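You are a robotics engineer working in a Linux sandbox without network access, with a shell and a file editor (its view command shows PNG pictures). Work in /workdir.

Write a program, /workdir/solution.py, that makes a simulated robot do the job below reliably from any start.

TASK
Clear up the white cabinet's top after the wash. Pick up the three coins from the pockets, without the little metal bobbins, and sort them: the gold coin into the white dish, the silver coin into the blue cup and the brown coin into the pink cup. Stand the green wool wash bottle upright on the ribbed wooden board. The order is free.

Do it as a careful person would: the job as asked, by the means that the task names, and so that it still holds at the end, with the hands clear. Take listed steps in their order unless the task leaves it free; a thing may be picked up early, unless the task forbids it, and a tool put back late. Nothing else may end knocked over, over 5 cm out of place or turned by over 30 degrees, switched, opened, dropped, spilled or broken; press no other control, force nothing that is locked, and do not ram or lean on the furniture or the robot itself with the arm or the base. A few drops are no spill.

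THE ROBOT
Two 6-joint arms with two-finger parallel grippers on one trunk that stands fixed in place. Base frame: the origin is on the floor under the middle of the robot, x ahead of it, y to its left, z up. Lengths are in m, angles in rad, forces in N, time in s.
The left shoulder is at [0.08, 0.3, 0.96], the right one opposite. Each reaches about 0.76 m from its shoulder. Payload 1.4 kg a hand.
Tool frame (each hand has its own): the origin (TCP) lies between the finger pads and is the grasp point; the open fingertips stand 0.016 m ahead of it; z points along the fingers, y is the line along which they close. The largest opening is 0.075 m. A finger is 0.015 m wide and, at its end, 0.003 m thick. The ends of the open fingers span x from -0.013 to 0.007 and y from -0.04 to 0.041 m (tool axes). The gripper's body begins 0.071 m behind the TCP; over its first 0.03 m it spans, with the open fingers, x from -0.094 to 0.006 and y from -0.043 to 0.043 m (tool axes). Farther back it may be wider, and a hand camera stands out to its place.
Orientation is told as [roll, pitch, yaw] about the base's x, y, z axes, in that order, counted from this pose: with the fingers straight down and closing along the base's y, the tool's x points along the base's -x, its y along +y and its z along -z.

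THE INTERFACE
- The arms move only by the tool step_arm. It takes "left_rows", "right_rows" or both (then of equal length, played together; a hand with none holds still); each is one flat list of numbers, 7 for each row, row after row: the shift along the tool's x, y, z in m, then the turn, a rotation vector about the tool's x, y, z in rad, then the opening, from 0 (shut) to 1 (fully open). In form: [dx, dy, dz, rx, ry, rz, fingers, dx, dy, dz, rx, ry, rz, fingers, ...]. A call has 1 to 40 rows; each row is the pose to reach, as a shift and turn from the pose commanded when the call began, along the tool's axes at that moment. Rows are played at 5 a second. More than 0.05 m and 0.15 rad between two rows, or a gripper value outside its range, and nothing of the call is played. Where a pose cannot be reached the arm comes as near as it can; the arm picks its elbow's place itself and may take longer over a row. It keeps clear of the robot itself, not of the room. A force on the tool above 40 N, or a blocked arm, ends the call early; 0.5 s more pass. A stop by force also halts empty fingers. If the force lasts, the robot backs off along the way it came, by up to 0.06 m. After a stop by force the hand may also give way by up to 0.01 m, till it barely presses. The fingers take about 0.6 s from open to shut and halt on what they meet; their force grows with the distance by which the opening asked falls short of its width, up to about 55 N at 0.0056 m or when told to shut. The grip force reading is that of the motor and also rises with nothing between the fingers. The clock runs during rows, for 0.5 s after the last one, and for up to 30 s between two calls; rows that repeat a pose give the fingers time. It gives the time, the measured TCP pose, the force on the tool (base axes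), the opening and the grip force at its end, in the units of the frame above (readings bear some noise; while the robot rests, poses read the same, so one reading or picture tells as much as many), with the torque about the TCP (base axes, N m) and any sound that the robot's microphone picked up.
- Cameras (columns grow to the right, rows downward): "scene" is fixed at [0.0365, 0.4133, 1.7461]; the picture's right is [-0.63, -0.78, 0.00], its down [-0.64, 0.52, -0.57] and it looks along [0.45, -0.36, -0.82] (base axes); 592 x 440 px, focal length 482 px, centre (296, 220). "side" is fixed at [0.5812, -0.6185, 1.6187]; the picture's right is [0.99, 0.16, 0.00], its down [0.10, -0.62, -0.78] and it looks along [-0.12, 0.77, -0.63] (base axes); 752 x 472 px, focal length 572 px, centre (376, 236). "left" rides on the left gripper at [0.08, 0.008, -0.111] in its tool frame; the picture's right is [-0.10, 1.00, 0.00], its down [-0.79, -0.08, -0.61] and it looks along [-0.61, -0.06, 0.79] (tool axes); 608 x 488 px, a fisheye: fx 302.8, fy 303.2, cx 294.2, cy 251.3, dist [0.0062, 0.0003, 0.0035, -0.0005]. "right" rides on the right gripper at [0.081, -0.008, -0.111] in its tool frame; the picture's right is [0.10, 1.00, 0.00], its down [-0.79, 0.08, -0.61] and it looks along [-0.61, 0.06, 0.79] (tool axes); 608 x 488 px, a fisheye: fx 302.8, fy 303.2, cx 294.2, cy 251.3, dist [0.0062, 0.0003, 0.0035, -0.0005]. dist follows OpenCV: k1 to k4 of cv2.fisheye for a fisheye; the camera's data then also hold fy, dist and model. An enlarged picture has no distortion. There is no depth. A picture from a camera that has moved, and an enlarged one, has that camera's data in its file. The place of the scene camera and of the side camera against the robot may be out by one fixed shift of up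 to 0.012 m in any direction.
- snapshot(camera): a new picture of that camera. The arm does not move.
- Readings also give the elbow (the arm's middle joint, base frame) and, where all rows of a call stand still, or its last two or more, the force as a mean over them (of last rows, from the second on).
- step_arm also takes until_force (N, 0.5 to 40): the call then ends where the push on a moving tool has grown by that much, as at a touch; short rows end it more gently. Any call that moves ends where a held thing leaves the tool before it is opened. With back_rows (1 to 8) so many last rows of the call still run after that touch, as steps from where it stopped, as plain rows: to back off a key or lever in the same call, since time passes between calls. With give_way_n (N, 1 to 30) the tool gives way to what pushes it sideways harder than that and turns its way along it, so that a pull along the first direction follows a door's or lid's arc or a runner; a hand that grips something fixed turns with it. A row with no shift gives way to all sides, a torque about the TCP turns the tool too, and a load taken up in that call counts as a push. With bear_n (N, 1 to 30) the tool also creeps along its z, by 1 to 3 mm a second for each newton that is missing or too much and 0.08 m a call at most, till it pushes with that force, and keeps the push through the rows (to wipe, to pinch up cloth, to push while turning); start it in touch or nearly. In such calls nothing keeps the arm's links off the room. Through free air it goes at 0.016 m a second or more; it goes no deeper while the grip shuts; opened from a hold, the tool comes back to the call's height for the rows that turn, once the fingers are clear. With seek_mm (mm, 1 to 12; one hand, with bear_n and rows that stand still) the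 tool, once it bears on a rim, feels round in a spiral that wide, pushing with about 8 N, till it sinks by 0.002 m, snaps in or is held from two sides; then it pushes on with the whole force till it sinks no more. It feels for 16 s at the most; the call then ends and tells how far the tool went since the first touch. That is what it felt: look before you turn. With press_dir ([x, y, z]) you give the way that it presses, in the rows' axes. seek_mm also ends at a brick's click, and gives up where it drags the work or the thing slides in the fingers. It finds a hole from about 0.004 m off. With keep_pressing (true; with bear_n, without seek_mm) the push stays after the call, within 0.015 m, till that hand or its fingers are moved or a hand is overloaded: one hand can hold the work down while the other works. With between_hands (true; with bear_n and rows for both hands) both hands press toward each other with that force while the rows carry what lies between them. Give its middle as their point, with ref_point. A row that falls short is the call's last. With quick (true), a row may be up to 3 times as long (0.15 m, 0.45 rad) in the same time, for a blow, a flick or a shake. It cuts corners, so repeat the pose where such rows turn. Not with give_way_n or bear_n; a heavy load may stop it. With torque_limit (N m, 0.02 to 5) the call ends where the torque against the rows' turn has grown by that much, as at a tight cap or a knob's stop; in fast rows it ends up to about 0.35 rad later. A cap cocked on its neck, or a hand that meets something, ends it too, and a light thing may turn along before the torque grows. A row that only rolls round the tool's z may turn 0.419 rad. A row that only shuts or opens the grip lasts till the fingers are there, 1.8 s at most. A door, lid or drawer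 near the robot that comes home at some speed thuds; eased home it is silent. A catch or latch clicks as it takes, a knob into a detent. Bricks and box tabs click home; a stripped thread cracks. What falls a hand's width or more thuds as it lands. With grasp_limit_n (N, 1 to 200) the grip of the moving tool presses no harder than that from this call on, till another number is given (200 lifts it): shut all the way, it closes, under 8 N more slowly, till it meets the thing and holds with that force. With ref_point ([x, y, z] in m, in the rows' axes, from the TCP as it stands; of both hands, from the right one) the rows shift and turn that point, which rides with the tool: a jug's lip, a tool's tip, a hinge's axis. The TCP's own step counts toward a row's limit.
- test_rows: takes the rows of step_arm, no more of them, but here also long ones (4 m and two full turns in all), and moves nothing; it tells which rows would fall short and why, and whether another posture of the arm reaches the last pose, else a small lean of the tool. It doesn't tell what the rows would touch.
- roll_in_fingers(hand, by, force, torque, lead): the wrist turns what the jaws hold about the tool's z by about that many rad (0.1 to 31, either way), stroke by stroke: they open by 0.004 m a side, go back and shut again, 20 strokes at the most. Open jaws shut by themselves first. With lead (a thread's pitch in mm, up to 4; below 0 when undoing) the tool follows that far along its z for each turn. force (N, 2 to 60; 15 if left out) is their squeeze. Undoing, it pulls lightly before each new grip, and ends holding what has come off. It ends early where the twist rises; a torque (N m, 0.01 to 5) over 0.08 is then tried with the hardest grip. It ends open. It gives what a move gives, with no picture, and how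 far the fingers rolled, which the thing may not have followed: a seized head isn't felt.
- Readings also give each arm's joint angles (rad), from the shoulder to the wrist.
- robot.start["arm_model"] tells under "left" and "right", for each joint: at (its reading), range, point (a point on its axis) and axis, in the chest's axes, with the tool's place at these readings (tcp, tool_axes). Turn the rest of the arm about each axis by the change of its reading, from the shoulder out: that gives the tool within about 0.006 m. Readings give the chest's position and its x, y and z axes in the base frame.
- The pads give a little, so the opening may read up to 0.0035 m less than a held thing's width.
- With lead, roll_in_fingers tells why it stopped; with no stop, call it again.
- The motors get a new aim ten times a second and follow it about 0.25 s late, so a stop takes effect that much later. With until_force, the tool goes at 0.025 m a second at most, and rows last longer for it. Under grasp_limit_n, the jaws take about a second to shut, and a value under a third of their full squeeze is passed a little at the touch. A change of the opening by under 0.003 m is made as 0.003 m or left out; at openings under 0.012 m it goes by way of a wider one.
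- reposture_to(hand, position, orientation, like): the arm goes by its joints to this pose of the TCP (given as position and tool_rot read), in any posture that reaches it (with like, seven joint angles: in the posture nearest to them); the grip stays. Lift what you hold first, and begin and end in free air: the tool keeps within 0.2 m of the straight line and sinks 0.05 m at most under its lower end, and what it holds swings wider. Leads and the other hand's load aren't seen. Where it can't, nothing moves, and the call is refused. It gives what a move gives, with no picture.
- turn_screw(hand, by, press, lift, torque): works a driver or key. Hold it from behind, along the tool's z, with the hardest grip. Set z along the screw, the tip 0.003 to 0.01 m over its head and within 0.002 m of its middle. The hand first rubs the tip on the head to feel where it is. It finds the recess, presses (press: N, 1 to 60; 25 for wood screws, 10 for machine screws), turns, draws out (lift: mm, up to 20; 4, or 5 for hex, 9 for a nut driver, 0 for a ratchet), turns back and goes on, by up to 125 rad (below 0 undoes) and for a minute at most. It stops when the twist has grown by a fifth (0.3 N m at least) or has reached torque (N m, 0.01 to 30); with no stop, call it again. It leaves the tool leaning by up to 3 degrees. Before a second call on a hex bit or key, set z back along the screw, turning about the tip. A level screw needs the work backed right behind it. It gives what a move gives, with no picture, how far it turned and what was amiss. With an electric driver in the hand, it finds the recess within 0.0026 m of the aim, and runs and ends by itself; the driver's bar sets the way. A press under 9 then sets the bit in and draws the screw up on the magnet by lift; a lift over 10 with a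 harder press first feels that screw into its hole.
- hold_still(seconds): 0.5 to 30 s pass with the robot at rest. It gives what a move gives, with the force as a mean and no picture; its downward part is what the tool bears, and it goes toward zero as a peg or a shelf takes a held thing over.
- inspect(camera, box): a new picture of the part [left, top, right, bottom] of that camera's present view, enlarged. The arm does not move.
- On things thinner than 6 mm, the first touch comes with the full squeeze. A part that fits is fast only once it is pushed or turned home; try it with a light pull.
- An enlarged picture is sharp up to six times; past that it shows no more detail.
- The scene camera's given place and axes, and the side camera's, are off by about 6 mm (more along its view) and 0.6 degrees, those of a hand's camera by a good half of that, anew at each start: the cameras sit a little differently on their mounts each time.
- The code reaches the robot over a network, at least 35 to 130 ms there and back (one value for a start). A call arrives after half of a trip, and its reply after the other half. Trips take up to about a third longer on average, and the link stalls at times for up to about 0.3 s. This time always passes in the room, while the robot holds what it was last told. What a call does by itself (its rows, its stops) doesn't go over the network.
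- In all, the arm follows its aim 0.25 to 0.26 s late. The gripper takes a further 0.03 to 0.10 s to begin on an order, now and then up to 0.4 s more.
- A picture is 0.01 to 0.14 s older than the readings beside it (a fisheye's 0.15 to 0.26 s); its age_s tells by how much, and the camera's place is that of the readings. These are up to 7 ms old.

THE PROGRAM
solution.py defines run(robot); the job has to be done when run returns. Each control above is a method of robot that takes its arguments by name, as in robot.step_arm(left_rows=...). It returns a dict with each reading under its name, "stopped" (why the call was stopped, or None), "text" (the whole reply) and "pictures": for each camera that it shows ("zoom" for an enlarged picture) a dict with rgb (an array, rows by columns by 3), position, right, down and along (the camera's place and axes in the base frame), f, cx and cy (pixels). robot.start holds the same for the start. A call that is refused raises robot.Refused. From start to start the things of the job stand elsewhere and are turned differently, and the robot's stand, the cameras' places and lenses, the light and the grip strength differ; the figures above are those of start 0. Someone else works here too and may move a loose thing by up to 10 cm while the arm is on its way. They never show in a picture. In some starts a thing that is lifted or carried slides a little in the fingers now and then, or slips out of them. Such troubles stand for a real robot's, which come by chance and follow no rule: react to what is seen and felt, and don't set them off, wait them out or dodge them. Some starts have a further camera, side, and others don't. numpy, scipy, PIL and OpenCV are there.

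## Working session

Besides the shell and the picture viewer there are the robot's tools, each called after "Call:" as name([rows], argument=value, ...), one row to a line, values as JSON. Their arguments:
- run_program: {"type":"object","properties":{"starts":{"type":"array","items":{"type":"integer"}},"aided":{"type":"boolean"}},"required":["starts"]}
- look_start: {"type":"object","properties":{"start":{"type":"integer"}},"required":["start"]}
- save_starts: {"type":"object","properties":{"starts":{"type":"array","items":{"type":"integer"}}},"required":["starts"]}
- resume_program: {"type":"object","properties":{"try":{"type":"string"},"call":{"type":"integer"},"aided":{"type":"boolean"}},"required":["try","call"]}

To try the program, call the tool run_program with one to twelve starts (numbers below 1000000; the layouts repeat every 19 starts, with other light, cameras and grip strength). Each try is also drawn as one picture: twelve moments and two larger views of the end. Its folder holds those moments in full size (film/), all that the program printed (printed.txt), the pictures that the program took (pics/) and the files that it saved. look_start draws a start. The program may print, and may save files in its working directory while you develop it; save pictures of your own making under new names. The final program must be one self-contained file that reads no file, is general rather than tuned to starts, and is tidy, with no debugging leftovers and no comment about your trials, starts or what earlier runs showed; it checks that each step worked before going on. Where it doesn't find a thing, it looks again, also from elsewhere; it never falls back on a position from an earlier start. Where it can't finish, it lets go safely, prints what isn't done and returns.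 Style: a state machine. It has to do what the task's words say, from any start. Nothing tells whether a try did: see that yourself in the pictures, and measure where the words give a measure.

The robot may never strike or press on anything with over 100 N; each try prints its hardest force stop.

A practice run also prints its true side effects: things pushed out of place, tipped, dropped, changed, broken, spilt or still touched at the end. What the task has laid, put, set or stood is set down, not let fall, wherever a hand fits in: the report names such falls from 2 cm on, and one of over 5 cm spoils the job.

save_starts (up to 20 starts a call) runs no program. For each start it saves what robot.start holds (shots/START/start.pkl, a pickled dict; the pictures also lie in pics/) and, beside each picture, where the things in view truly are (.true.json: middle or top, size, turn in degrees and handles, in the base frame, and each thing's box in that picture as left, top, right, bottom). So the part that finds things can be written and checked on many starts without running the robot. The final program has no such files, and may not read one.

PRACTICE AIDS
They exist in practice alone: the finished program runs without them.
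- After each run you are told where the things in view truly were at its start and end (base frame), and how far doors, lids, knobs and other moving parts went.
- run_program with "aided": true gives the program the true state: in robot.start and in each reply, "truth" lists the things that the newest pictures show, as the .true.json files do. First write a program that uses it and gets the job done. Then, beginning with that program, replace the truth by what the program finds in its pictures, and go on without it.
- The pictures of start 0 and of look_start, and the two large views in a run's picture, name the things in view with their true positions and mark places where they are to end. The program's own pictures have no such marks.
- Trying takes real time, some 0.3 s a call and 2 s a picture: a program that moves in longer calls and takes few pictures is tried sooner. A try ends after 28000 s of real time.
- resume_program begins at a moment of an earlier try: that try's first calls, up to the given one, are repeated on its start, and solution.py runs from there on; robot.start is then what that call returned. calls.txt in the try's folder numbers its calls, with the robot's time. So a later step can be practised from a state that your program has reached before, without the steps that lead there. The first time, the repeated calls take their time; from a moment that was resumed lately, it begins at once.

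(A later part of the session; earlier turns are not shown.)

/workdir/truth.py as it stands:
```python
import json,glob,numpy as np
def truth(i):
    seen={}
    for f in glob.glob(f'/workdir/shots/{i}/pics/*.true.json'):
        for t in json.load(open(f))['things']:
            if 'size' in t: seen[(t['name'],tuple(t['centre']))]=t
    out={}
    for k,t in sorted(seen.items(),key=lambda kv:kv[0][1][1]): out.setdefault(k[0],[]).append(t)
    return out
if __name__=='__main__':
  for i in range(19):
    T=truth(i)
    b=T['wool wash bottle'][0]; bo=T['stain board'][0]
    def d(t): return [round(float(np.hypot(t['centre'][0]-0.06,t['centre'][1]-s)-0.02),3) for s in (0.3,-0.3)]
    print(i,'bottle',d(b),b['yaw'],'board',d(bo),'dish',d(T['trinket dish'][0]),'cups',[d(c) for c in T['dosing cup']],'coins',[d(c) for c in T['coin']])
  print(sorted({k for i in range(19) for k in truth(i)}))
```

```bash
cd /workdir && cat src/c_see.py
```

```text
# ---------------------------------------------------------------------------------- perception

COLOURS = {  # hue from, hue to, saturation from, saturation to
    "jug": [(42, 66, 0.5, 1.0), (-3, 16, 0.6, 1.0)],
    "bottle": [(90, 165, 0.17, 0.7)],
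    "board": [(27, 40, 0.3, 0.68)],
    "blue cup": [(205, 229, 0.35, 1.0)],
    "pink cup": [(-40, -6, 0.2, 0.75)],
}
TOP_LOW, TOP_HIGH = np.array([0.32, -0.44]), np.array([0.92, 0.62])  # where things are looked for


class View:
    """A picture and its camera. The camera's mount carries the error of its stated place."""

    def __init__(self, picture, mount):
        self.picture, self.mount = picture, mount
        self.pivot, self.frame, self.stated = mount.frame_of(picture)
        rgb = picture["rgb"].astype(np.float32) / 255
        sample = rgb[::4, ::4].reshape(-1, 3)
        grey = sample[(sample.max(1) > 0.3) & (sample.max(1) < 0.97) & (sample.min(1) > 0.72 * sample.max(1))]
        white = np.median(grey / grey.mean(1, keepdims=True), 0) * np.median(grey) if len(grey) > 50 else 0.6
        self.rgb = rgb / white
        hue, self.saturation, self.value = cv2.split(cv2.cvtColor(self.rgb, cv2.COLOR_RGB2HSV))
        self.hue = (hue + 60) % 360 - 60
        self.plain = (self.saturation < 0.2) & (self.value > 0.55)
        self.masks = {}
        self.align()

    def stand(self, error):
        """The camera's place and axes (rows), for a turn and a shift of its mount."""
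        twist = self.frame @ turn(error[:3]) @ self.frame.T
        axes = np.array([self.picture[name] for name in ("right", "down", "along")])
        return self.pivot + self.frame @ error[3:] + twist @ (self.stated - self.pivot), axes @ twist.T

    def align(self):
        self.place, self.axes = self.stand(self.mount.error)

    def pixels(self, points):
        lens, ray = self.picture, (points - self.place) @ self.axes.T
        if lens.get("model") == "fisheye":
            off = np.hypot(ray[..., 0], ray[..., 1]) + 1e-9
            angle = np.arctan2(off, ray[..., 2])
            scale = angle * np.polyval([*lens["dist"][::-1], 1], angle**2) / off
        else:
            scale = 1 / np.maximum(ray[..., 2], 1e-3)
        return ray[..., :2] * scale[..., None] * [lens["f"], lens.get("fy", lens["f"])] + [lens["cx"] - 0.5, lens["cy"] - 0.5]

    def sample(self, image, points, beyond=0.0):
        """The image's values where the points (rows, columns, 3) show."""
        return cv2.remap(image, self.pixels(points).astype(np.float32), None, cv2.INTER_LINEAR,
                         borderMode=cv2.BORDER_CONSTANT, borderValue=(beyond,) * 3)

    def mask(self, name):
        """Where the picture has a thing's colour (holes filled), and where it shows plain ground."""
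        if name not in self.masks:
            own = np.zeros_like(self.plain)
            for h0, h1, s0, s1 in COLOURS[name]:
                own |= (self.hue >= h0) & (self.hue <= h1) & (self.saturation >= s0) & (self.saturation <= s1)
            own = ndimage.binary_opening(ndimage.binary_fill_holes(ndimage.binary_closing(own & (self.value > 0.12))))
            self.masks[name] = own, self.plain & ~own
        return self.masks[name]

    def match(self, name, place, shape=None):
        """How well a thing's silhouette at this place covers its colour: 1 at best, 0 where hidden."""
        own, ground = self.mask(name)
        rings = self.pixels((shape or SHAPES[name]).outline(place))
        low, high = rings.min((0, 1)), rings.max((0, 1))
        pad = 0.4 * (high - low).min()
        low, high = np.maximum(low - pad, 0).astype(int), np.minimum(high + pad, own.shape[::-1]).astype(int)
        if (high - low).min() < 3:
            return 0.0
        inside, area = np.zeros((high - low)[::-1], np.uint8), 0.0
        for slab in zip(rings, rings[1:]):
            cv2.fillConvexPoly(inside, cv2.convexHull(((np.vstack(slab) - low) * 16).astype(np.int32)), 1, shift=4)
        area = cv2.contourArea(cv2.convexHull(rings.reshape(-1, 2).astype(np.float32)))
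        window = np.s_[low[1]:high[1], low[0]:high[0]]
        inside = inside.view(bool)
        covered = np.count_nonzero(own[window] & inside)
        missed = np.count_nonzero(own[window]) - covered
        return (covered - np.count_nonzero(ground[window] & inside)) / (area + missed)


def climb(score, start, steps, halvings=3):
    """Pattern search: the best place near start, and its score."""
    best, top = start, score(start)
    moves = np.diag(steps)[np.flatnonzero(steps)]
    for scale in 0.5**np.arange(halvings + 1):
        for _ in range(20):
            before = top
            for move in np.vstack([moves, -moves]) * scale:
                value = score(best + move)
                if value > top:
                    best, top = best + move, value
            if top == before:
                break
    return best, top


def fit(views, name, place, step=0.008):
    """The place near the given one where a coloured thing matches the views best, and its score."""
    def score(trial):
        return sum(max(view.match(name, trial), -0.2) for view in views)

    if SHAPES[name].round:
        return climb(score, place, [step, step, 0, 0])
    place = max((np.r_[place[:3], place[3] + yaw] for yaw in np.arange(8) * np.pi / 8), key=score)
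    return climb(score, place, [step, step, 0, 0.2])


def search(view, name, low=TOP_LOW, high=TOP_HIGH):
    """The best place for a coloured thing in one view, anywhere between two corners."""
    step = 0.4 * SHAPES[name].sections[0, 1:].min()
    x, y = np.meshgrid(*(np.arange(a, b, step) for a, b in zip(low, high)))
    feet = np.dstack([x, y, np.full_like(x, TABLE)])
    own = view.mask(name)[0].astype(np.float32)
    body = SHAPES[name].rings[0, ::4] * [0.5, 0.5, 0]
    heights = np.array([0.1, 0.4, 0.7]) * SHAPES[name].height
    cover = np.mean([view.sample(own, feet + point + UP * z) for point in body for z in heights], 0)
    likely = feet[cover > 0.6 * cover.max()]
    places = [np.r_[foot, 0] for foot in likely[::1 + len(likely) // 300]]
    if not places:
        return None, 0.0
    return fit([view], name, max(places, key=lambda place: view.match(name, place)), step)


class Mount:
    """What carries a camera, with the turn and shift by which it is off its stated pose."""

    spread = np.r_[[0.008] * 3, [0.007] * 3]

    def __init__(self):
        self.error = np.zeros(6)

    def frame_of(self, picture):
        return picture["position"], np.eye(3), picture["position"]


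def adjust(sightings):
    """Corrects the mounts so that the sightings (view, name, point) of each thing agree."""
    mounts = list({view.mount: None for view, _, _ in sightings})
    points = {name: point for _, name, point in sightings}
    names = list(points)
    bearings = [view.axes @ (point - view.place) / length(point - view.place) for view, _, point in sightings]

    def misfit(unknown):
        errors, spots = unknown[:6 * len(mounts)].reshape(-1, 6), unknown[6 * len(mounts):].reshape(-1, 2)
        stands = {view: view.stand(errors[mounts.index(view.mount)]) for view in {s[0] for s in sightings}}
        parts = [error / mount.spread for error, mount in zip(errors, mounts)]
        for (view, name, point), bearing in zip(sightings, bearings):
            place, axes = stands[view]
            ray = axes @ (np.r_[spots[names.index(name)], point[2]] - place)
            miss = (ray - bearing * length(ray)) / SURENESS.get(name, 0.002)
            parts.append(miss / (1 + dot(miss, miss) / 4)**0.35)
        return np.concatenate(parts)

    start = np.r_[np.ravel([mount.error for mount in mounts]), np.ravel([points[name][:2] for name in names])]
    found = least_squares(misfit, start, x_scale=0.01, max_nfev=40).x
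    for mount, error in zip(mounts, found[:6 * len(mounts)].reshape(-1, 6)):
        mount.error = error
    return dict(zip(names, found[6 * len(mounts):].reshape(-1, 2)))


SURENESS = {"jug": 0.005, "bottle": 0.004, "board": 0.003}


def measure_coin(view, guess, within=0.03):
    """The middle of a coin's face, from the size of the ring engraved on it, and how clear that is."""
    step = 0.0002
    per_mm = 0.001 * view.picture["f"] / length(guess - view.place)
    grey = cv2.GaussianBlur(view.rgb.sum(2), (0, 0), 0.1 * per_mm)
    closed = cv2.morphologyEx(grey, cv2.MORPH_CLOSE, cv2.getStructuringElement(cv2.MORPH_ELLIPSE, (int(0.5 * per_mm) * 2 + 1,) * 2))
    lines = cv2.GaussianBlur(np.tanh((1 - grey / (closed + 0.01)) / 0.08), (0, 0), 0.12 * per_mm)
    away = (guess - view.place) * [1, 1, 0]
    away /= length(away)
    frame = np.array([np.cross(UP, away), away])
    ticks = np.arange(-within - 0.015, within + 0.015, step)
    grid = np.dstack(np.meshgrid(ticks, ticks))
    flat = view.sample(lines, guess + grid @ frame)
    u, v = np.meshgrid(*[np.arange(-70, 71) * step] * 2)
    trials = []
    for scale, stretch in product(np.arange(0.78, 1.3, 0.025), (0.88, 0.94, 1.0, 1.06, 1.12)):
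        off = (np.hypot(u, v / stretch) - COIN_RING * scale) / 0.00025
        ring, flanks = np.exp(-off**2 / 2), np.exp(-off**2 / 18)
        response = cv2.filter2D(flat, -1, ring / ring.sum() - flanks / flanks.sum(), borderType=cv2.BORDER_CONSTANT)
        trials.append((response.max(), *grid.reshape(-1, 2)[response.argmax()], scale, stretch))

    def clarity(trial):
        rings = np.array([-0.0007, 0, 0.0007])[:, None, None] + COIN_RING * trial[2]
        inner, on, outer = view.sample(lines, guess + (trial[:2] + rings * circle(72)[:, :2] * [1, trial[3]]) @ frame)
        return np.mean(np.sqrt(np.maximum(on, 0)) - np.sqrt(np.maximum(inner + outer, 0) / 2))

    best, score = climb(clarity, np.array(max(trials)[1:]), [0.0002, 0.0002, 0.012, 0.02])
    return view.place + (guess + best[:2] @ frame - view.place) / best[2], score


def enlarged(robot, camera, view, points, pad):
    """An enlarged picture, by a view's camera, of the points and pad pixels around them."""
    pixels, size = view.pixels(points), view.rgb.shape[1::-1]
    low, high = np.clip(pixels.min(0) - pad, 0, np.array(size) - 24), np.clip(pixels.max(0) + pad, 24, size)
    return View(robot.inspect(camera=camera, box=[int(edge) for edge in (*low, *high)])["pictures"]["zoom"], view.mount)
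```

```bash
cd /workdir && cat src/d_arm.py; cat dev/c3.py; cat dev/data.py dev/p1.py
```

```text
# ---------------------------------------------------------------------------------------- arms

OPEN = 0.075
FINGER = np.array([  # balls (x, y beyond the pad, z, radius) that fill a finger
    [0.005, 0.0015, 0.014, 0.002], [-0.004, 0.0015, 0.014, 0.002], [0.003, 0.004, 0.003, 0.004],
    [0.002, 0.006, -0.01, 0.006], [0.0, 0.009, -0.024, 0.009], [-0.003, 0.012, -0.04, 0.011],
    [-0.006, 0.016, -0.06, 0.015], [-0.018, 0.003, -0.004, 0.003], [-0.032, 0.004, -0.02, 0.004],
    [-0.046, 0.005, -0.034, 0.006], [-0.08, 0.008, -0.06, 0.012]])
PALM = np.array([[x, y, -0.086, 0.02] for x in (-0.076, -0.044, -0.012) for y in (-0.028, 0.0, 0.028)]
                + [[-0.044, 0.0, z, 0.037] for z in (-0.115, -0.145, -0.175, -0.2)]
                + [[0.015, 0.0, -0.135, 0.012], [0.04, 0.0, -0.13, 0.012], [0.063, 0.0, -0.126, 0.012],
                   [0.087, 0.0, -0.121, 0.028]])
LINK_RADIUS = 0.045


def hand_balls(gap):
    finger = FINGER + [0, gap / 2, 0, 0]
    return np.vstack([finger, finger * [1, -1, 1, 1], PALM])


def pose_distance(a, b):
    return length((a - b) * [1, 1, 1, 0.15, 0.15, 0.15])


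class Arm(Mount):
    """One arm with its hand camera. Poses are true ones: the mount's error is allowed for."""

    spread = np.r_[[0.05] * 3, [0.004] * 3]

    def __init__(self, robot, name):
        super().__init__()
        self.robot, self.name = robot, name
        self.side = 1 if name == "left" else -1
        self.base = np.array([0.06, 0.3 * self.side, 0.96])
        self.reply = robot.start
        self.aim = self.reading()
        self.opening = OPEN
        self.camera_shift = np.zeros(3)
        self.drag = np.zeros(6)  # the way that each joint last moved
        self.bias = np.zeros(6)  # what each joint is found to lack beyond its dead band

    def reading(self):
        axes = Rotation.from_euler("xyz", self.reply[self.name + "_tool_rot"]).as_matrix() @ FINGERS_DOWN
        return np.array(self.reply[self.name + "_position"]), axes

    def frame_of(self, picture):
        place, axes = self.reading()
        return place, axes, picture["position"] + axes @ self.camera_shift

    @property
    def pose(self):
        place, axes = self.reading()
        return pose_of(place + axes @ self.error[3:], axes @ turn(self.error[:3]))

    @property
    def gap(self):
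        return self.reply[self.name + "_finger_gap"]

    def joints(self, poses):
        axes = axes_of(poses) @ turn(-self.error[:3])
        return inverse(self.base, poses[..., :3] - axes @ self.error[3:], axes)

    def braced(self, q, load):
        """Joint aims that keep the soft joints at q under a weight at the grasp point."""
        rise = forward(self.base, q[..., None, :] + 1e-4 * np.eye(6))[0] - forward(self.base, q)[0][..., None, :]
        return q + np.asarray(load)[..., None] * rise[..., 2] / 1e-4 / STIFFNESS

    def slack(self, poses, load=0.0):
        """How far the joints keep from their limits at these poses; below zero is out of reach."""
        q = self.joints(poses)
        aims = np.stack([q, self.braced(q, load) if load else q])
        return np.minimum(aims - JOINT_MIN, JOINT_MAX - aims).min((0, -1))

    def balls(self, poses, gap):
        """Centres and radii of balls that fill the arm at these poses."""
        hand, links = hand_balls(gap), forward(self.base, self.joints(poses))[2]
        centres = poses[..., None, :3] + hand[:, :3] @ np.swapaxes(axes_of(poses), -1, -2)
        return np.concatenate([centres, links], -2), np.r_[hand[:, 3], [LINK_RADIUS] * links.shape[-2]]

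    def settle(self):
        """Makes the commanded pose the present one."""
        self.aim = self.reading()
        orientation = Rotation.from_matrix(self.aim[1] @ FINGERS_DOWN).as_euler("xyz")
        self.reply = self.robot.reposture_to(hand=self.name, position=self.aim[0].tolist(), orientation=orientation.tolist())

    def send(self, rows, **options):
        rows = np.c_[rows, np.full(len(rows), self.opening / OPEN)]
        self.reply = self.robot.step_arm(**{self.name + "_rows": rows.ravel().tolist()}, **options)
        if self.reply["stopped"] or "out of reach" in self.reply["text"]:
            self.aim, self.drag = self.reading(), np.zeros(6)
            raise Trouble(f"the {self.name} arm stopped: {self.reply['stopped'] or 'out of reach'}")

    def set_fingers(self, opening, **options):
        self.opening = opening
        self.send(np.zeros((3, 6)), **options)

    def follow(self, poses, loads=0.0):
        """Plays poses as rows, leading each joint by its friction and by the load."""
        start = last = inverse(self.base, *self.reading())
        wanted = self.joints(poses)
        aims = [inverse(self.base, *self.aim)]
        for q, braced in zip(wanted, self.braced(wanted, loads)):
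            moving = abs(q - last) > 0.002
            self.drag, last = np.where(moving, np.sign(q - last), self.drag), np.where(moving, q, last)
            aim = np.clip(braced + self.bias + self.drag * DEAD_BAND, JOINT_MIN - 0.01, JOINT_MAX + 0.01)
            places, axes, _ = forward(self.base, np.array([aims[-1], aim]))
            size = max(length(places[1] - places[0]) / 0.047, Rotation.from_matrix(axes[0].T @ axes[1]).magnitude() / 0.14)
            aims += list(np.linspace(aims[-1], aim, int(size) + 2)[1:])
        aims = np.array(aims[1:] + aims[-1:])
        for first in range(0, len(aims), 40):
            places, axes, _ = forward(self.base, aims[first:first + 40])
            (place, frame), self.aim = self.aim, (places[-1], axes[-1])
            self.send(np.c_[(places - place) @ frame, Rotation.from_matrix(frame.T @ axes).as_rotvec()])
        reached = inverse(self.base, *self.reading())
        if not np.any(loads):
            self.bias += np.where(abs(reached - start) > 0.004, np.clip(wanted[-1] - reached, -0.02, 0.02) / 2, 0)

    def move(self, *goals, step=0.035):
        """Goes through the goals in straight lines, easing in and out of each."""
        path = [self.pose, *goals]
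        self.follow(np.vstack([eased(a, b, step) for a, b in zip(path, path[1:])]))


def eased(a, b, step):
    count = int(1.57 * max(length(b[:3] - a[:3]) / step, length(b[3:] - a[3:]) / (3.6 * step))) + 2
    return a + (b - a) * (1 - np.cos(np.pi * np.arange(1, count + 1) / count))[:, None] / 2


def route(start, goal, allowed, spread):
    """Waypoints from start to goal along which allowed(poses) holds, or None (a lazy road map)."""
    random = np.random.default_rng(0)
    vias = start + (goal - start) * random.random((1500, 1)) + random.normal(size=(1500, 6)) * spread * random.random((1500, 1))
    nodes = np.vstack([start, goal, vias[allowed(vias)][:120]])
    cost = pose_distance(nodes[:, None], nodes) + 0.04
    passed = set()
    for _ in range(800):
        toward = dijkstra(cost, indices=1, return_predecessors=True)[1]
        if toward[0] < 0:
            break
        chain = [0]
        while chain[-1] != 1:
            chain.append(toward[chain[-1]])
        for a, b in set(zip(chain, chain[1:])) - passed:
            if allowed(np.linspace(nodes[a], nodes[b], int(cost[a, b] / 0.01))).all():
                passed.add((a, b))
            else:
                cost[a, b] = cost[b, a] = 0
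        if passed.issuperset(zip(chain, chain[1:])):
            return list(nodes[chain[1:]])
    return None

import pickle
_log=open('log.txt','w')
def log(*a): print(*a,file=_log,flush=True)
np.set_printoptions(suppress=True,precision=3,linewidth=200)
def run(robot):
    T={}
    names={'bleach jug':'jug','wool wash bottle':'bottle','stain board':'board','trinket dish':'dish'}
    cups=sorted([t for t in robot.start['truth'] if t['name']=='dosing cup'],key=lambda t:t['centre'][1])
    coins=sorted([t['centre'] for t in robot.start['truth'] if t['name']=='coin'],key=lambda t:t[1])
    for t in robot.start['truth']:
        n=names.get(t['name']) or ({0:'blue cup',1:'pink cup'}[cups.index(t)] if t in cups else None)
        if n: T[n]=np.r_[t['centre'][:2],TABLE,np.radians(t['yaw'])]
    arms=[Arm(robot,'left'),Arm(robot,'right')]; data=[]; pics=[]
    for A in arms:
        A.move(shifted(A.pose,UP*0.09)); A.settle(); A.move(np.array([0.24,0.33*A.side,1.05,0,0,0.4]))
    rng=np.random.default_rng(1); SP=np.array([.1,.1,.1,.4,.3,.3])
    for A,B,coin in((*arms,coins[2]),(*arms[::-1],coins[0])):
        oc,orad=B.balls(B.pose,OPEN)
        def room(P):
            c,r=A.balls(P,0.03); d=c[...,2]-TABLE-0.005
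            for n,p in T.items(): d=np.minimum(d,SHAPES[n].distance(p,c))
            o=(length(c[:,::3,None]-oc[::2])-r[::3,None]-orad[::2]).min((1,2))
            return np.minimum.reduce([(d-r).min(-1),A.slack(P)+0.03,o-0.02,P[:,0]-0.19])
        def go(p):
            s=A.pose; r=route(s,p,lambda P:(room(P)>0.04)|(pose_distance(P,s)<0.03)|(pose_distance(P,p)<0.03),SP)
            if r is None: log('no route'); return False
            A.move(*r); return True
        c=np.array(coin)+[0,0,0.001]; hd=np.arctan2(c[1]-A.base[1],c[0]-0.06)
        tilt=next(t for t in np.arange(0.25,1,0.05) if A.slack(np.r_[c+UP*0.05,hd,0,t])>0.15); R=axes_of(np.r_[c,hd,0,tilt])
        A.opening=0.045
        go(np.r_[c-R[:,2]*0.075,hd,0,tilt])
        for back in(0.055,0.03,0.008):
            A.move(np.r_[c-R[:,2]*back,hd,0,tilt],step=0.008)
            w=View(robot.snapshot(camera=A.name)['pictures'][A.name],A); z=enlarged(robot,A.name,w,np.array([c,A.pose[:3]+R[:,2]*0.016]),62)
            m,s=measure_coin(z,c); log(A.name,'coin',(m-coin)*1000,round(s,2),'tool',(m-A.pose[:3])@axes_of(A.pose)*1000)
            pics.append(dict(cam=A.name,tag='H',coin=coin,guess=c,pic=dict(z.picture,rgb=cv2.imencode('.png',z.picture['rgb'])[1]),read={k:v for k,v in A.reply.items() if k not in('pictures','truth')}))
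            c=m
        A.set_fingers(0,grasp_limit_n=25); log('gap',A.gap)
        if not 0.02<A.gap<0.026: A.set_fingers(0.045); A.move(shifted(A.pose,UP*0.06)); go(np.array([0.24,0.33*A.side,1.05,0,0,0.4])); continue
        p0=A.pose
        def rec():
            near=min([t for t in A.reply['truth'] if t['name']=='coin'],key=lambda t:length(t['centre']-A.pose[:3]))
            data.append((A.name,inverse(A.base,*A.reading()),near,A.drag.copy())); log(A.name,A.joints(A.pose),((near['centre']-A.pose[:3])*1000).round(),near['yaw'],near['tilt'],A.gap)
        rec(); A.move(shifted(A.pose,UP*0.06)); rec()
        P=rng.uniform([0.26,-0.35,0.93,-1.3,-0.8,0.1],[0.8,0.35,1.25,1.3,0.8,1.9],(12000,6)); P=P[room(P)>0.06]
        Q=A.joints(P); sel=[0]
        for k in range(29): sel.append(np.argmax(length((Q[:,None]-Q[sel])*[1,1,.7,1,1,0.7]).min(1)))
        todo=list(P[sel])
        while todo:
            p=todo.pop(int(np.argmin([pose_distance(t,A.pose) for t in todo])))
            try:
                if go(p): rec()
            except Trouble as e: log(e); A.settle()
        go(shifted(p0,UP*0.06)); A.move(p0); A.set_fingers(0.04); A.move(shifted(p0,UP*0.06))
        go(np.array([0.24,0.33*A.side,1.05,0,0,0.4]))
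    pickle.dump(data,open('tour.pkl','wb')); pickle.dump(pics,open('survey.pkl','wb'))
import pickle,glob,cv2,sys,numpy as np
sys.path.insert(0,'/workdir')
from truth import truth
def survey(n,k=0):
    D=pickle.load(open(sorted(glob.glob(f'/workdir/runs/0*_start{n}/survey.pkl'))[k],'rb'))
    for d in D: d['pic']['rgb']=cv2.imdecode(d['pic']['rgb'],1)
    return D
def places(n):
    T=truth(n%19); g=lambda k,i=0: np.r_[T[k][i]['centre'][:2],np.radians(T[k][i]['yaw'])]
    return {'gold':g('coin'),'silver':g('coin',1),'brown':g('coin',2),'blue cup':g('dosing cup'),'pink cup':g('dosing cup',1),'dish':g('trinket dish'),'bottle':g('wool wash bottle'),'jug':g('bleach jug'),'board':g('stain board')}
import sys,time; sys.path.insert(0,'dev')
for f in('a_geom','b_shapes','c_see'): exec(open(f'src/{f}.py').read())
from data import *
np.set_printoptions(suppress=True,precision=2,linewidth=200)
class HM(Mount):
    spread=np.r_[[0.05]*3,[0.004]*3]
    def __init__(s,n): super().__init__(); s.n=n
    def frame_of(s,pic):
        return np.array(s.o[s.n+'_position']),Rotation.from_euler('xyz',s.o[s.n+'_tool_rot']).as_matrix()@FINGERS_DOWN,pic['position']
def views_of(n,want):
    M={'scene':Mount(),'side':Mount(),'left':HM('left'),'right':HM('right')}; V=[]
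    for d in survey(n):
        if (d['tag'],d['cam']) in want:
            M[d['cam']].o=d['read']; v=View(d['pic'],M[d['cam']]); v.tag=d['tag']+d['cam']; V.append(v)
    return V,M
def calibrate(V):
    S=[]; pl={}
    for name in COLOURS:
        C=[(v,*search(v,name)) for v in V]; C=[c for c in C if c[2]>0.3]
        if not C: continue
        groups=[[c for c in C if length(c[1][:2]-a[1][:2])<0.11] for a in C]
        G=max(groups,key=lambda g:sum(c[2] for c in g)); pl[name]=max(G,key=lambda c:c[2])[1]
        S+=[(v,name,p[:3]+UP*SHAPES[name].height/2) for v,p,s in G]
    for it in range(3):
        xy=adjust(S)
        for v in V: v.align()
        S=[]
        for name in pl:
            pl[name]=fit(V,name,np.r_[xy.get(name,pl[name][:2]),pl[name][2:]],0.004)[0]
            if it<2:
              for v in V:
                p,s=climb(lambda t:v.match(name,t),pl[name],[0.004,0.004,0,0])
                if s>0.5: S.append((v,name,p[:3]+UP*SHAPES[name].height/2))
    return pl
if __name__=='__main__':
  want={'2':[('A','left'),('A','right'),('0','scene')],'h':[('A','left'),('A','right')],'4':[('A','left'),('A','right'),('B','left'),('B','right'),('0','scene')]}[sys.argv[1]]
  for n in range(57,76):
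    t=time.time(); V,M=views_of(n,want); pl=calibrate(V); T=places(n)
    print(n,'%.1fs'%(time.time()-t),' '.join('%s %s%s'%(k[:4],((p[:2]-T[k][:2])*1000).round().astype(int),'' if SHAPES[k].round else ' %d'%((np.degrees(p[3]-T[k][2])+90)%180-90)) for k,p in pl.items()),'L',np.degrees(M['left'].error[:3]).round(1),'R',np.degrees(M['right'].error[:3]).round(1))
```

```bash
cd /workdir && cat dev/p6.py; cat dev/p5.py; cat dev/p2.py; cat truth.py mont.py; python dev/p6.py 69 "dq t b" 2>&1 | tail -90
```

```text
import pickle,sys,glob
exec(open('src/a_geom.py').read())
np.set_printoptions(suppress=True,precision=1,linewidth=200)
D=pickle.load(open(sorted(glob.glob(f'runs/*_start{sys.argv[1]}/tour.pkl'))[-1],'rb'))
def gravity(base,q):
    f=lambda q:(lambda p,R,L:(p-R[...,2]*0.12-R[...,0]*0.04)[...,2]*1.0+L[...,7,2]*0.6+L[...,3,2]*0.8)(*forward(base,q))
    return (f(q[:,None]+1e-4*np.eye(6))-f(q)[:,None])/1e-4*9.8
for h in('left','right'):
    d=[x for x in D if x[0]==h]
    if not d: continue
    base=np.array([0.06,0.3 if h=='left' else -0.3,0.96]); Q=np.array([x[1] for x in d]); P=np.array([x[2]['centre'] for x in d]); DR=np.array([x[3] for x in d]); G=gravity(base,Q); print(h,len(Q))
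    size=lambda u:{'dq':6,'flex':6,'sign':6,'drag':6,'k':1,'gain':6}.get(u,3)
    def run(use,k=1.,show=False):
        def mis(x):
            X=dict(zip(use,np.split(x,np.cumsum([size(u) for u in use])[:-1])))
            dq=X.get('dq',0)+X.get('flex',0)*G/[1,5,3,1,1,1]+X.get('sign',0)*np.tanh(G/0.05)+X.get('drag',0)*DR+X.get('gain',0)*(Q-Q.mean(0))
            p0,R0,_=forward(base,Q); p,R,_=forward(base,Q+dq); p=p0+(X['k'][0]*10 if 'k' in X else k)*(p-p0)+R@X.get('t',np.zeros(3))+X.get('b',0)
            return np.r_[((p-P)*1000).ravel(),x/0.1]
        N=sum(size(u) for u in use)
        r=least_squares(mis,np.full(N,1e-3),loss='soft_l1',x_scale=0.01); E=r.fun[:-N].reshape(-1,3); e=length(E)
        print('  %-22s med %.1f p90 %.1f'%(' '.join(use),np.median(e),np.percentile(e,90)),r.x*1000)
        if show: print(np.c_[Q*10,E])
    for u in('t','dq t','dq t b','dq t flex','dq t sign','dq t drag','dq t gain','dq t b flex','dq t b sign','dq t b drag','dq t b gain'): run(u.split())
    if len(sys.argv)>2: run(sys.argv[2].split(),show=True)
import pickle,sys
exec(open('src/a_geom.py').read())
np.set_printoptions(suppress=True,precision=1,linewidth=200)
OB=pickle.load(open(f'/tmp/ob{sys.argv[1]}.pkl','rb'))
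def gravity(base,q):
    f=lambda q:(lambda p,R,L:(p-R[...,2]*0.12)[...,2]*1.0+L[...,7,2]*0.6+L[...,3,2]*0.8)(*forward(base,q))
    return (f(q[:,None]+1e-4*np.eye(6))-f(q)[:,None])/1e-4*9.8
for h,ob in OB.items():
    base=np.array([0.06,0.3 if h=='left' else -0.3,0.96]); Q,C,B,P,DR=map(np.array,zip(*ob)); G=gravity(base,Q); print(h,len(Q))
    def run(tag,use,k=1.):
        def mis(x):
            X=dict(zip(use,np.split(x,np.cumsum([{'dq':6,'flex':6,'sign':6}.get(u,3) if u!='k' else 1 for u in use])[:-1])))
            dq=X.get('dq',0)+X.get('flex',0)*G/[1,5,3,1,1,1]+X.get('sign',0)*np.tanh(G/0.05)
            p0,R0,_=forward(base,Q); p,R,_=forward(base,Q+dq); p=p0+(X['k'][0]*10 if 'k' in X else k)*(p-p0)+R@X.get('t',np.zeros(3))+X.get('b',0); R=R@turn(X.get('w',np.zeros(3)))
            c=p+np.einsum('nij,nj->ni',R,C); b=np.einsum('nij,nj->ni',R,B); d=P-c
            return np.r_[((d-b*length(d)[:,None])*1000).ravel(),x/0.1]
        N=sum({'dq':6,'flex':6,'sign':6,'k':1}.get(u,3) for u in use)
        r=least_squares(mis,np.full(N,1e-3),loss='soft_l1',x_scale=0.01); e=length(r.fun[:-N].reshape(-1,3))
        print('  %-22s med %.1f rms %.1f'%(tag,np.median(e),np.sqrt((e**2).mean())),r.x*1000)
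    run('w t',['w','t']); run('dq',['dq']); run('dq t',['dq','t']); run('dq t k=0',['dq','t'],0); run('dq t k',['dq','t','k']); run('dq t b',['dq','t','b']); run('dq t w',['dq','t','w']);run('dq t w k',['dq','t','w','k']); run('dq t flex',['dq','t','flex']); run('dq t sign',['dq','t','sign'])
exec(open('dev/p1.py').read().split("if __name__")[0])
def truefit(v,T):
    v.mount.error=np.zeros(6); v.align()
    for it in range(4):
        S=[]
        for name in('blue cup','pink cup','board','bottle','jug'):
            t=np.r_[T[name][:2],TABLE,T[name][2]]
            if it==0:
                p,s=search(v,name,t[:2]-0.1,t[:2]+0.1)
                if p is None: continue
            else: p,s=climb(lambda q:v.match(name,q),t,[0.004,0.004,0,0],4)
            h=UP*SHAPES[name].height/2
            if s>(0.3 if it==0 else 0.6): S.append((v.axes@(p[:3]+h-v.place)/length(p[:3]+h-v.place),t[:3]+h,SURENESS.get(name,0.001)))
        def mis(e):
            pl,ax=v.stand(e); return np.concatenate([e/[.1,.1,.1,.005,.005,.005]]+[(ax@(t-pl)-b*length(t-pl))/sg for b,t,sg in S])
        r=least_squares(mis,v.mount.error,loss='soft_l1',x_scale=0.01); v.mount.error=r.x; v.align()
    return r.x,len(S),r.cost
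if __name__=='__main__':
  for n in range(57,76):
    V,M=views_of(n,[('A','left'),('A','right'),('B','left'),('B','right')]); T=places(n); out=''
    for v in sorted(V,key=lambda v:v.tag[1:]):
        e,k,c=truefit(v,T); out+=' | %s %s %s'%(v.tag[:2],np.degrees(e[:3]).round(1),(e[3:]*1000).round().astype(int))
    print(n,out)
import json,glob,numpy as np
def truth(i):
    seen={}
    for f in glob.glob(f'/workdir/shots/{i}/pics/*.true.json'):
        for t in json.load(open(f))['things']:
            if 'size' in t: seen[(t['name'],tuple(t['centre']))]=t
    out={}
    for k,t in sorted(seen.items(),key=lambda kv:kv[0][1][1]): out.setdefault(k[0],[]).append(t)
    return out
if __name__=='__main__':
  for i in range(19):
    T=truth(i)
    b=T['wool wash bottle'][0]; bo=T['stain board'][0]
    def d(t): return [round(float(np.hypot(t['centre'][0]-0.06,t['centre'][1]-s)-0.02),3) for s in (0.3,-0.3)]
    print(i,'bottle',d(b),b['yaw'],'board',d(bo),'dish',d(T['trinket dish'][0]),'cups',[d(c) for c in T['dosing cup']],'coins',[d(c) for c in T['coin']])
  print(sorted({k for i in range(19) for k in truth(i)}))
import cv2,glob,numpy as np,sys
def mont(ims,out,cols=6,w=330,h=330,labels=None):
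    cs=[]
    for i,im in enumerate(ims):
        if isinstance(im,str): im=cv2.imread(im)
        c=np.zeros((h,w,3),np.uint8); s=min(h/im.shape[0],w/im.shape[1]); im=cv2.resize(im,None,fx=s,fy=s,interpolation=cv2.INTER_AREA)[:h,:w]; c[:im.shape[0],:im.shape[1]]=im
        cv2.putText(c,str(labels[i] if labels else i),(3,14),0,0.5,(0,255,255),1); cs.append(c)
    while len(cs)%cols: cs.append(np.zeros((h,w,3),np.uint8))
    cv2.imwrite(out,np.vstack([np.hstack(cs[r:r+cols]) for r in range(0,len(cs),cols)]))
left 32
  t                      med 14.2 p90 23.0 [-6.4 -2.8 -4.9]
  dq t                   med 8.1 p90 17.0 [-21.3 -33.1  16.  -45.8  27.3   0.    4.    0.3   0.5]
  dq t b                 med 1.8 p90 18.0 [ -7.6  -7.1   2.1 -73.   16.7  -0.    3.6  -0.4  10.9 -17.4   2.5   0.8]
  dq t flex              med 7.2 p90 15.9 [-23.4 -56.8  62.4 -46.8  24.1   0.    3.9   0.3   2.    0.  -16.3  20.7  23.   29.3  22.5]
  dq t sign              med 7.8 p90 16.9 [-23.2 -47.9  12.6 -21.6  31.2   0.    2.4   0.1   1.6   0.  -12.3 -12.6  23.5  -4.6  90.8]
  dq t drag              med 7.8 p90 17.6 [-21.3 -29.1  14.3 -47.1  30.9   0.    4.8   0.2   0.1  -1.9  -6.1  -3.7   3.8   2.5  21.4]
  dq t gain              med 4.9 p90 17.7 [-13.7 -36.9  33.  -69.7   2.6   0.1   2.7   2.2   3.8  31.5  18.6   0.7  21.2  41.5  27.2]
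  dq t b flex            med 1.8 p90 17.1 [ -8.4 -14.8  11.  -91.2  15.3  -0.    3.4  -0.4  11.5 -17.3   3.1   0.4  -0.   -4.    5.7 -24.3 -14.9 -11.8]
  dq t b sign            med 1.7 p90 17.9 [ -8.2 -12.4   1.5 -39.3  17.3  -0.    3.2  -0.5  11.1 -17.2   2.7   0.7   0.   -4.3  -1.5  31.5  -3.1  14. ]
  dq t b drag            med 1.7 p90 17.6 [ -6.2  -5.   -1.4 -69.3  15.5  -0.    3.1  -0.4  10.7 -17.6   2.2   0.3  -1.9  -1.1  -0.5  -2.3   2.6  11.4]
  dq t b gain            med 1.8 p90 17.3 [ -6.6 -15.6   6.6 -67.9  13.4   0.    2.9   0.1  10.5 -15.2   1.5  -0.7   7.6   4.7  -2.   -2.9   8.7  20.5]
  dq t b                 med 1.8 p90 18.0 [ -7.6  -7.1   2.1 -73.   16.7  -0.    3.6  -0.4  10.9 -17.4   2.5   0.8]
[[ -5.5   9.1   9.    9.3  -0.1   0.2   1.6  -0.4   0.4]
 [ -5.5  10.3   4.6  12.7  -0.1   0.2  -7.9   6.5 -20.6]
 [ -5.    9.6   4.5  13.   -6.7  -1.7  -2.4   2.1 -13.7]
 [-11.5   0.5  22.9  -5.8  13.2  -9.8  -0.8  -1.4  -0.6]
 [-12.    1.7  18.1   6.7  14.8 -18.3  -8.2  15.5  -3.2]
 [-10.9   8.6   6.8  14.2  12.8 -11.7   0.6   1.8  -0.2]
 [ -9.8   6.4   9.9   4.8  13.5   0.6  -0.1   3.3  -0.3]
 [ -8.3  11.1   7.8  -4.6   8.    8.2   1.3   0.9   2.6]
 [ -5.3   6.8  10.9  -4.2  -8.    3.9   1.9   0.8   1.7]
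 [ -8.4   4.4   9.    3.5   1.6  -0.6  -1.   -0.7   1.1]
 [-12.3   1.9  19.1  -7.2   7.5   4.7  -0.6  -1.5   0.1]
 [-14.2  -3.5  27.5 -12.9  13.6  10.2  -0.9   1.4   8.6]
 [-13.   -8.4  28.2  -4.4  11.8   5.9  -0.5  -1.8 -18.3]
 [  6.1 -11.5  26.1  -2.   -8.5   3.8  -3.5  16.   -7.6]
 [  5.6  -2.5  24.8 -12.  -12.3  -6.3   1.3   0.1   0.6]
 [  3.8  -2.9  20.6   9.8 -14.6  15.8 -27.5 -11.3 -14.1]
 [  2.7   0.2  22.4  -4.1 -12.1   5.6   0.8  -0.4  -0.4]
 [ -2.1  -2.2  25.7  -7.8   0.5   7.4   0.3  -0.2   0.2]
 [ -5.2   4.6  18.8 -14.4  12.4  14.   -0.   -1.9  -0.3]
 [ -3.9  -0.1  18.7   0.8   6.   -8.2   0.6   0.2   1. ]
 [ -0.2  -1.2  20.3   3.3  -4.6  -3.9  -0.2   0.4  -0.5]
 [ -2.6  -3.4  27.2 -10.4  10.8  -5.8   1.4  -2.5   0.9]
 [ -5.2  -6.8  25.5   9.1  12.6 -19.2  -1.3  -0.5   0.4]
 [  1.1  -7.9  20.1  10.8   1.2 -11.1   2.3   1.   -0.4]
 [ -3.2  -4.2  13.   14.3   8.7  -5.1   1.2  -1.1   0.5]
 [ -8.4  -4.   17.6   4.1  10.9   4.7   0.2  -0.8  -0. ]
 [  1.   -1.2  12.8  13.1 -10.2  -0.1   0.7  -0.5   0.2]
 [ -7.9  -9.3  27.8  -4.4   3.8  -6.6  -0.1  -3.2  -1.8]
 [ -5.8   5.   19.7 -11.1   0.2  -7.9   0.5   1.5   1.6]
 [ -9.    1.1  14.8   8.4   2.7 -17.4  -0.2   0.1   1.5]
 [ -1.3  -1.3  13.5  14.8   0.2   8.2   0.   -0.2   0.8]
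 [ -1.7 -11.2  26.2   6.3   2.8   5.1   0.4   0.1  -0.2]]
right 32
  t                      med 13.1 p90 26.1 [-15.6   5.1  -4.4]
  dq t                   med 13.0 p90 20.8 [ 13.7 -29.2  29.7 -57.8  -1.9   0.1 -10.4   1.6  -3.8]
  dq t b                 med 2.9 p90 14.2 [ -3.7   8.1   1.2 -82.2  20.3   0.1 -12.3   1.7  10.6 -22.6  -2.6   4.9]
  dq t flex              med 10.9 p90 20.8 [ 11.9 -15.9 177.2 -33.8  -1.7   0.1 -11.9   2.6  -5.9  -0.    0.4 101.8  27.6  59.2  10.9]
  dq t sign              med 12.7 p90 18.6 [ 12.5  46.   11.   19.4  -3.3   0.1 -13.7   1.8  -3.7   0.   71.9 -11.   49.2 -25.  261.9]
  dq t drag              med 11.2 p90 23.4 [ 11.3 -27.6  25.6 -49.1  11.2   0.1 -10.9   2.5  -3.5   4.1   5.4  13.6  14.8  12.8  48.1]
  dq t gain              med 7.6 p90 14.6 [   5.3  -24.3   31.5 -100.3    5.6    0.1   -7.     2.2    0.4   38.7   -8.8  -19.8   32.7   59.2 -135.9]
  dq t b flex            med 3.2 p90 14.3 [ -3.6  18.   22.7 -91.6  19.3   0.1 -12.2   1.7  10.9 -23.5  -2.6   7.6   0.    5.   12.9 -14.3  -1.   -1.3]
  dq t b sign            med 2.8 p90 11.7 [ -4.5 113.9   0.  -42.9  18.3   0.1 -12.1   1.9  10.8 -23.   -2.    4.3  -0.  107.1  -0.   40.4  -1.8 -16.1]
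  dq t b drag            med 2.7 p90 13.9 [ -4.9   9.5  -0.8 -80.1  19.4   0.1 -12.6   2.    9.8 -22.3  -2.1   4.2  -1.2  -0.3  -0.3   1.6   1.6  20.1]
  dq t b gain            med 3.4 p90 15.2 [ -1.4  26.5 -16.1 -95.5  10.1   0.1  -9.5   1.8   7.5 -21.8  -3.1   4.   -0.  -12.9  -0.3  10.3  27.  -94.1]
  dq t b                 med 2.9 p90 14.2 [ -3.7   8.1   1.2 -82.2  20.3   0.1 -12.3   1.7  10.6 -22.6  -2.6   4.9]
[[  2.9   8.4  10.   10.6   0.   -0.1  -2.1   1.3  -1. ]
 [  2.9   8.9   6.6  13.5  -0.   -0.2   0.3   1.9   0.2]
 [  1.7   7.8   8.2  14.3   1.8  -9.6   0.1   1.7  -0.7]
 [ -3.4   5.6   9.7  13.9  12.2  -6.8  -0.8   0.2  -1.4]
 [ -3.5   3.2  15.5   2.4  10.4   1.3  -0.6  -0.1  -2.7]
 [  1.7  -0.   21.9  -9.3  -4.6   2.9   2.    0.9  -1.7]
 [  5.3  11.8   6.2 -12.6 -12.2  -6.4   3.4   3.3 -11.1]
 [  1.2  10.2   7.3  -3.3  -6.9   3.4   3.5  -0.5  -2.5]
 [ -0.1  12.2   4.5  -4.5   6.7   0.3  19.6  -1.6 -60.3]
 [ -0.9   7.2  14.6  -9.9   9.9  10.3   1.   -1.3   2.1]
 [  4.8   5.7  11.2   0.7   1.3  -6.7  -1.1   2.2   2.3]
 [  0.9  -5.   25.7  -7.1   9.9  -4.3   0.6  -1.4   2.1]
 [ 12.2  -4.3  27.9 -11.6 -13.4  -6.1  -2.1  -0.5  23.3]
 [ 11.6  -6.2  27.7  -5.1 -11.2   7.3  -1.4   1.   -5.8]
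 [ 12.5  -4.6  23.7   8.1 -11.   18.1  -2.7   1.2  -0.4]
 [ 12.7   1.4  11.7  13.8 -12.9  17.5   1.6  -4.    2.7]
 [ 12.    5.   11.5   2.1 -14.1   5.4   4.3   2.5   8.7]
 [ 13.7   4.4  15.  -13.8 -12.4  -8.1  -0.3  -9.2  11.1]
 [  9.8  -0.5  15.5   4.5  -0.3   8.    1.   -1.5   4.5]
 [  5.5   6.1   7.8  10.2   5.3   5.2  -1.3   0.5   2.4]
 [  5.8   6.9   5.   14.8  -5.5  12.8  -0.1  -0.4   0.1]
 [ -1.2  -2.9  16.   12.5   2.3   9.   -0.3  -0.2  -1. ]
 [  2.5  -0.3  18.5   7.3 -11.1  11.7  -0.7   0.1  -2.6]
 [ -1.5  -5.9  24.3   0.6   2.9   4.2   0.6  -0.3  -0.2]
 [ -9.4  -6.3  24.7   7.4  11.5  -2.1  -4.2  -0.1  -3.8]
 [  5.1  -8.2  25.7   5.   -5.1  -3.5  -1.4   0.9  -0.2]
 [ -3.1  -3.8  18.1  12.8   4.6 -15.6   1.1  -0.    0.2]
 [  5.4   0.7  12.6  12.5  -6.2  -5.4   0.8  -0.5   0.1]
 [ -9.7  -7.8  27.1 -14.1  12.7  14.3 -22.3  33.7  24.5]
 [  2.7   2.9  16.4  -4.3 -12.   -8.1   1.1  -1.8  -2.2]
 [ 12.9   0.7  18.1  -4.3  -4.2  -7.6  -0.9  -0.6   8.6]
 [  9.6   6.1  12.6  -5.7  -0.9   5.6   0.5  -1.6   7.2]]
```

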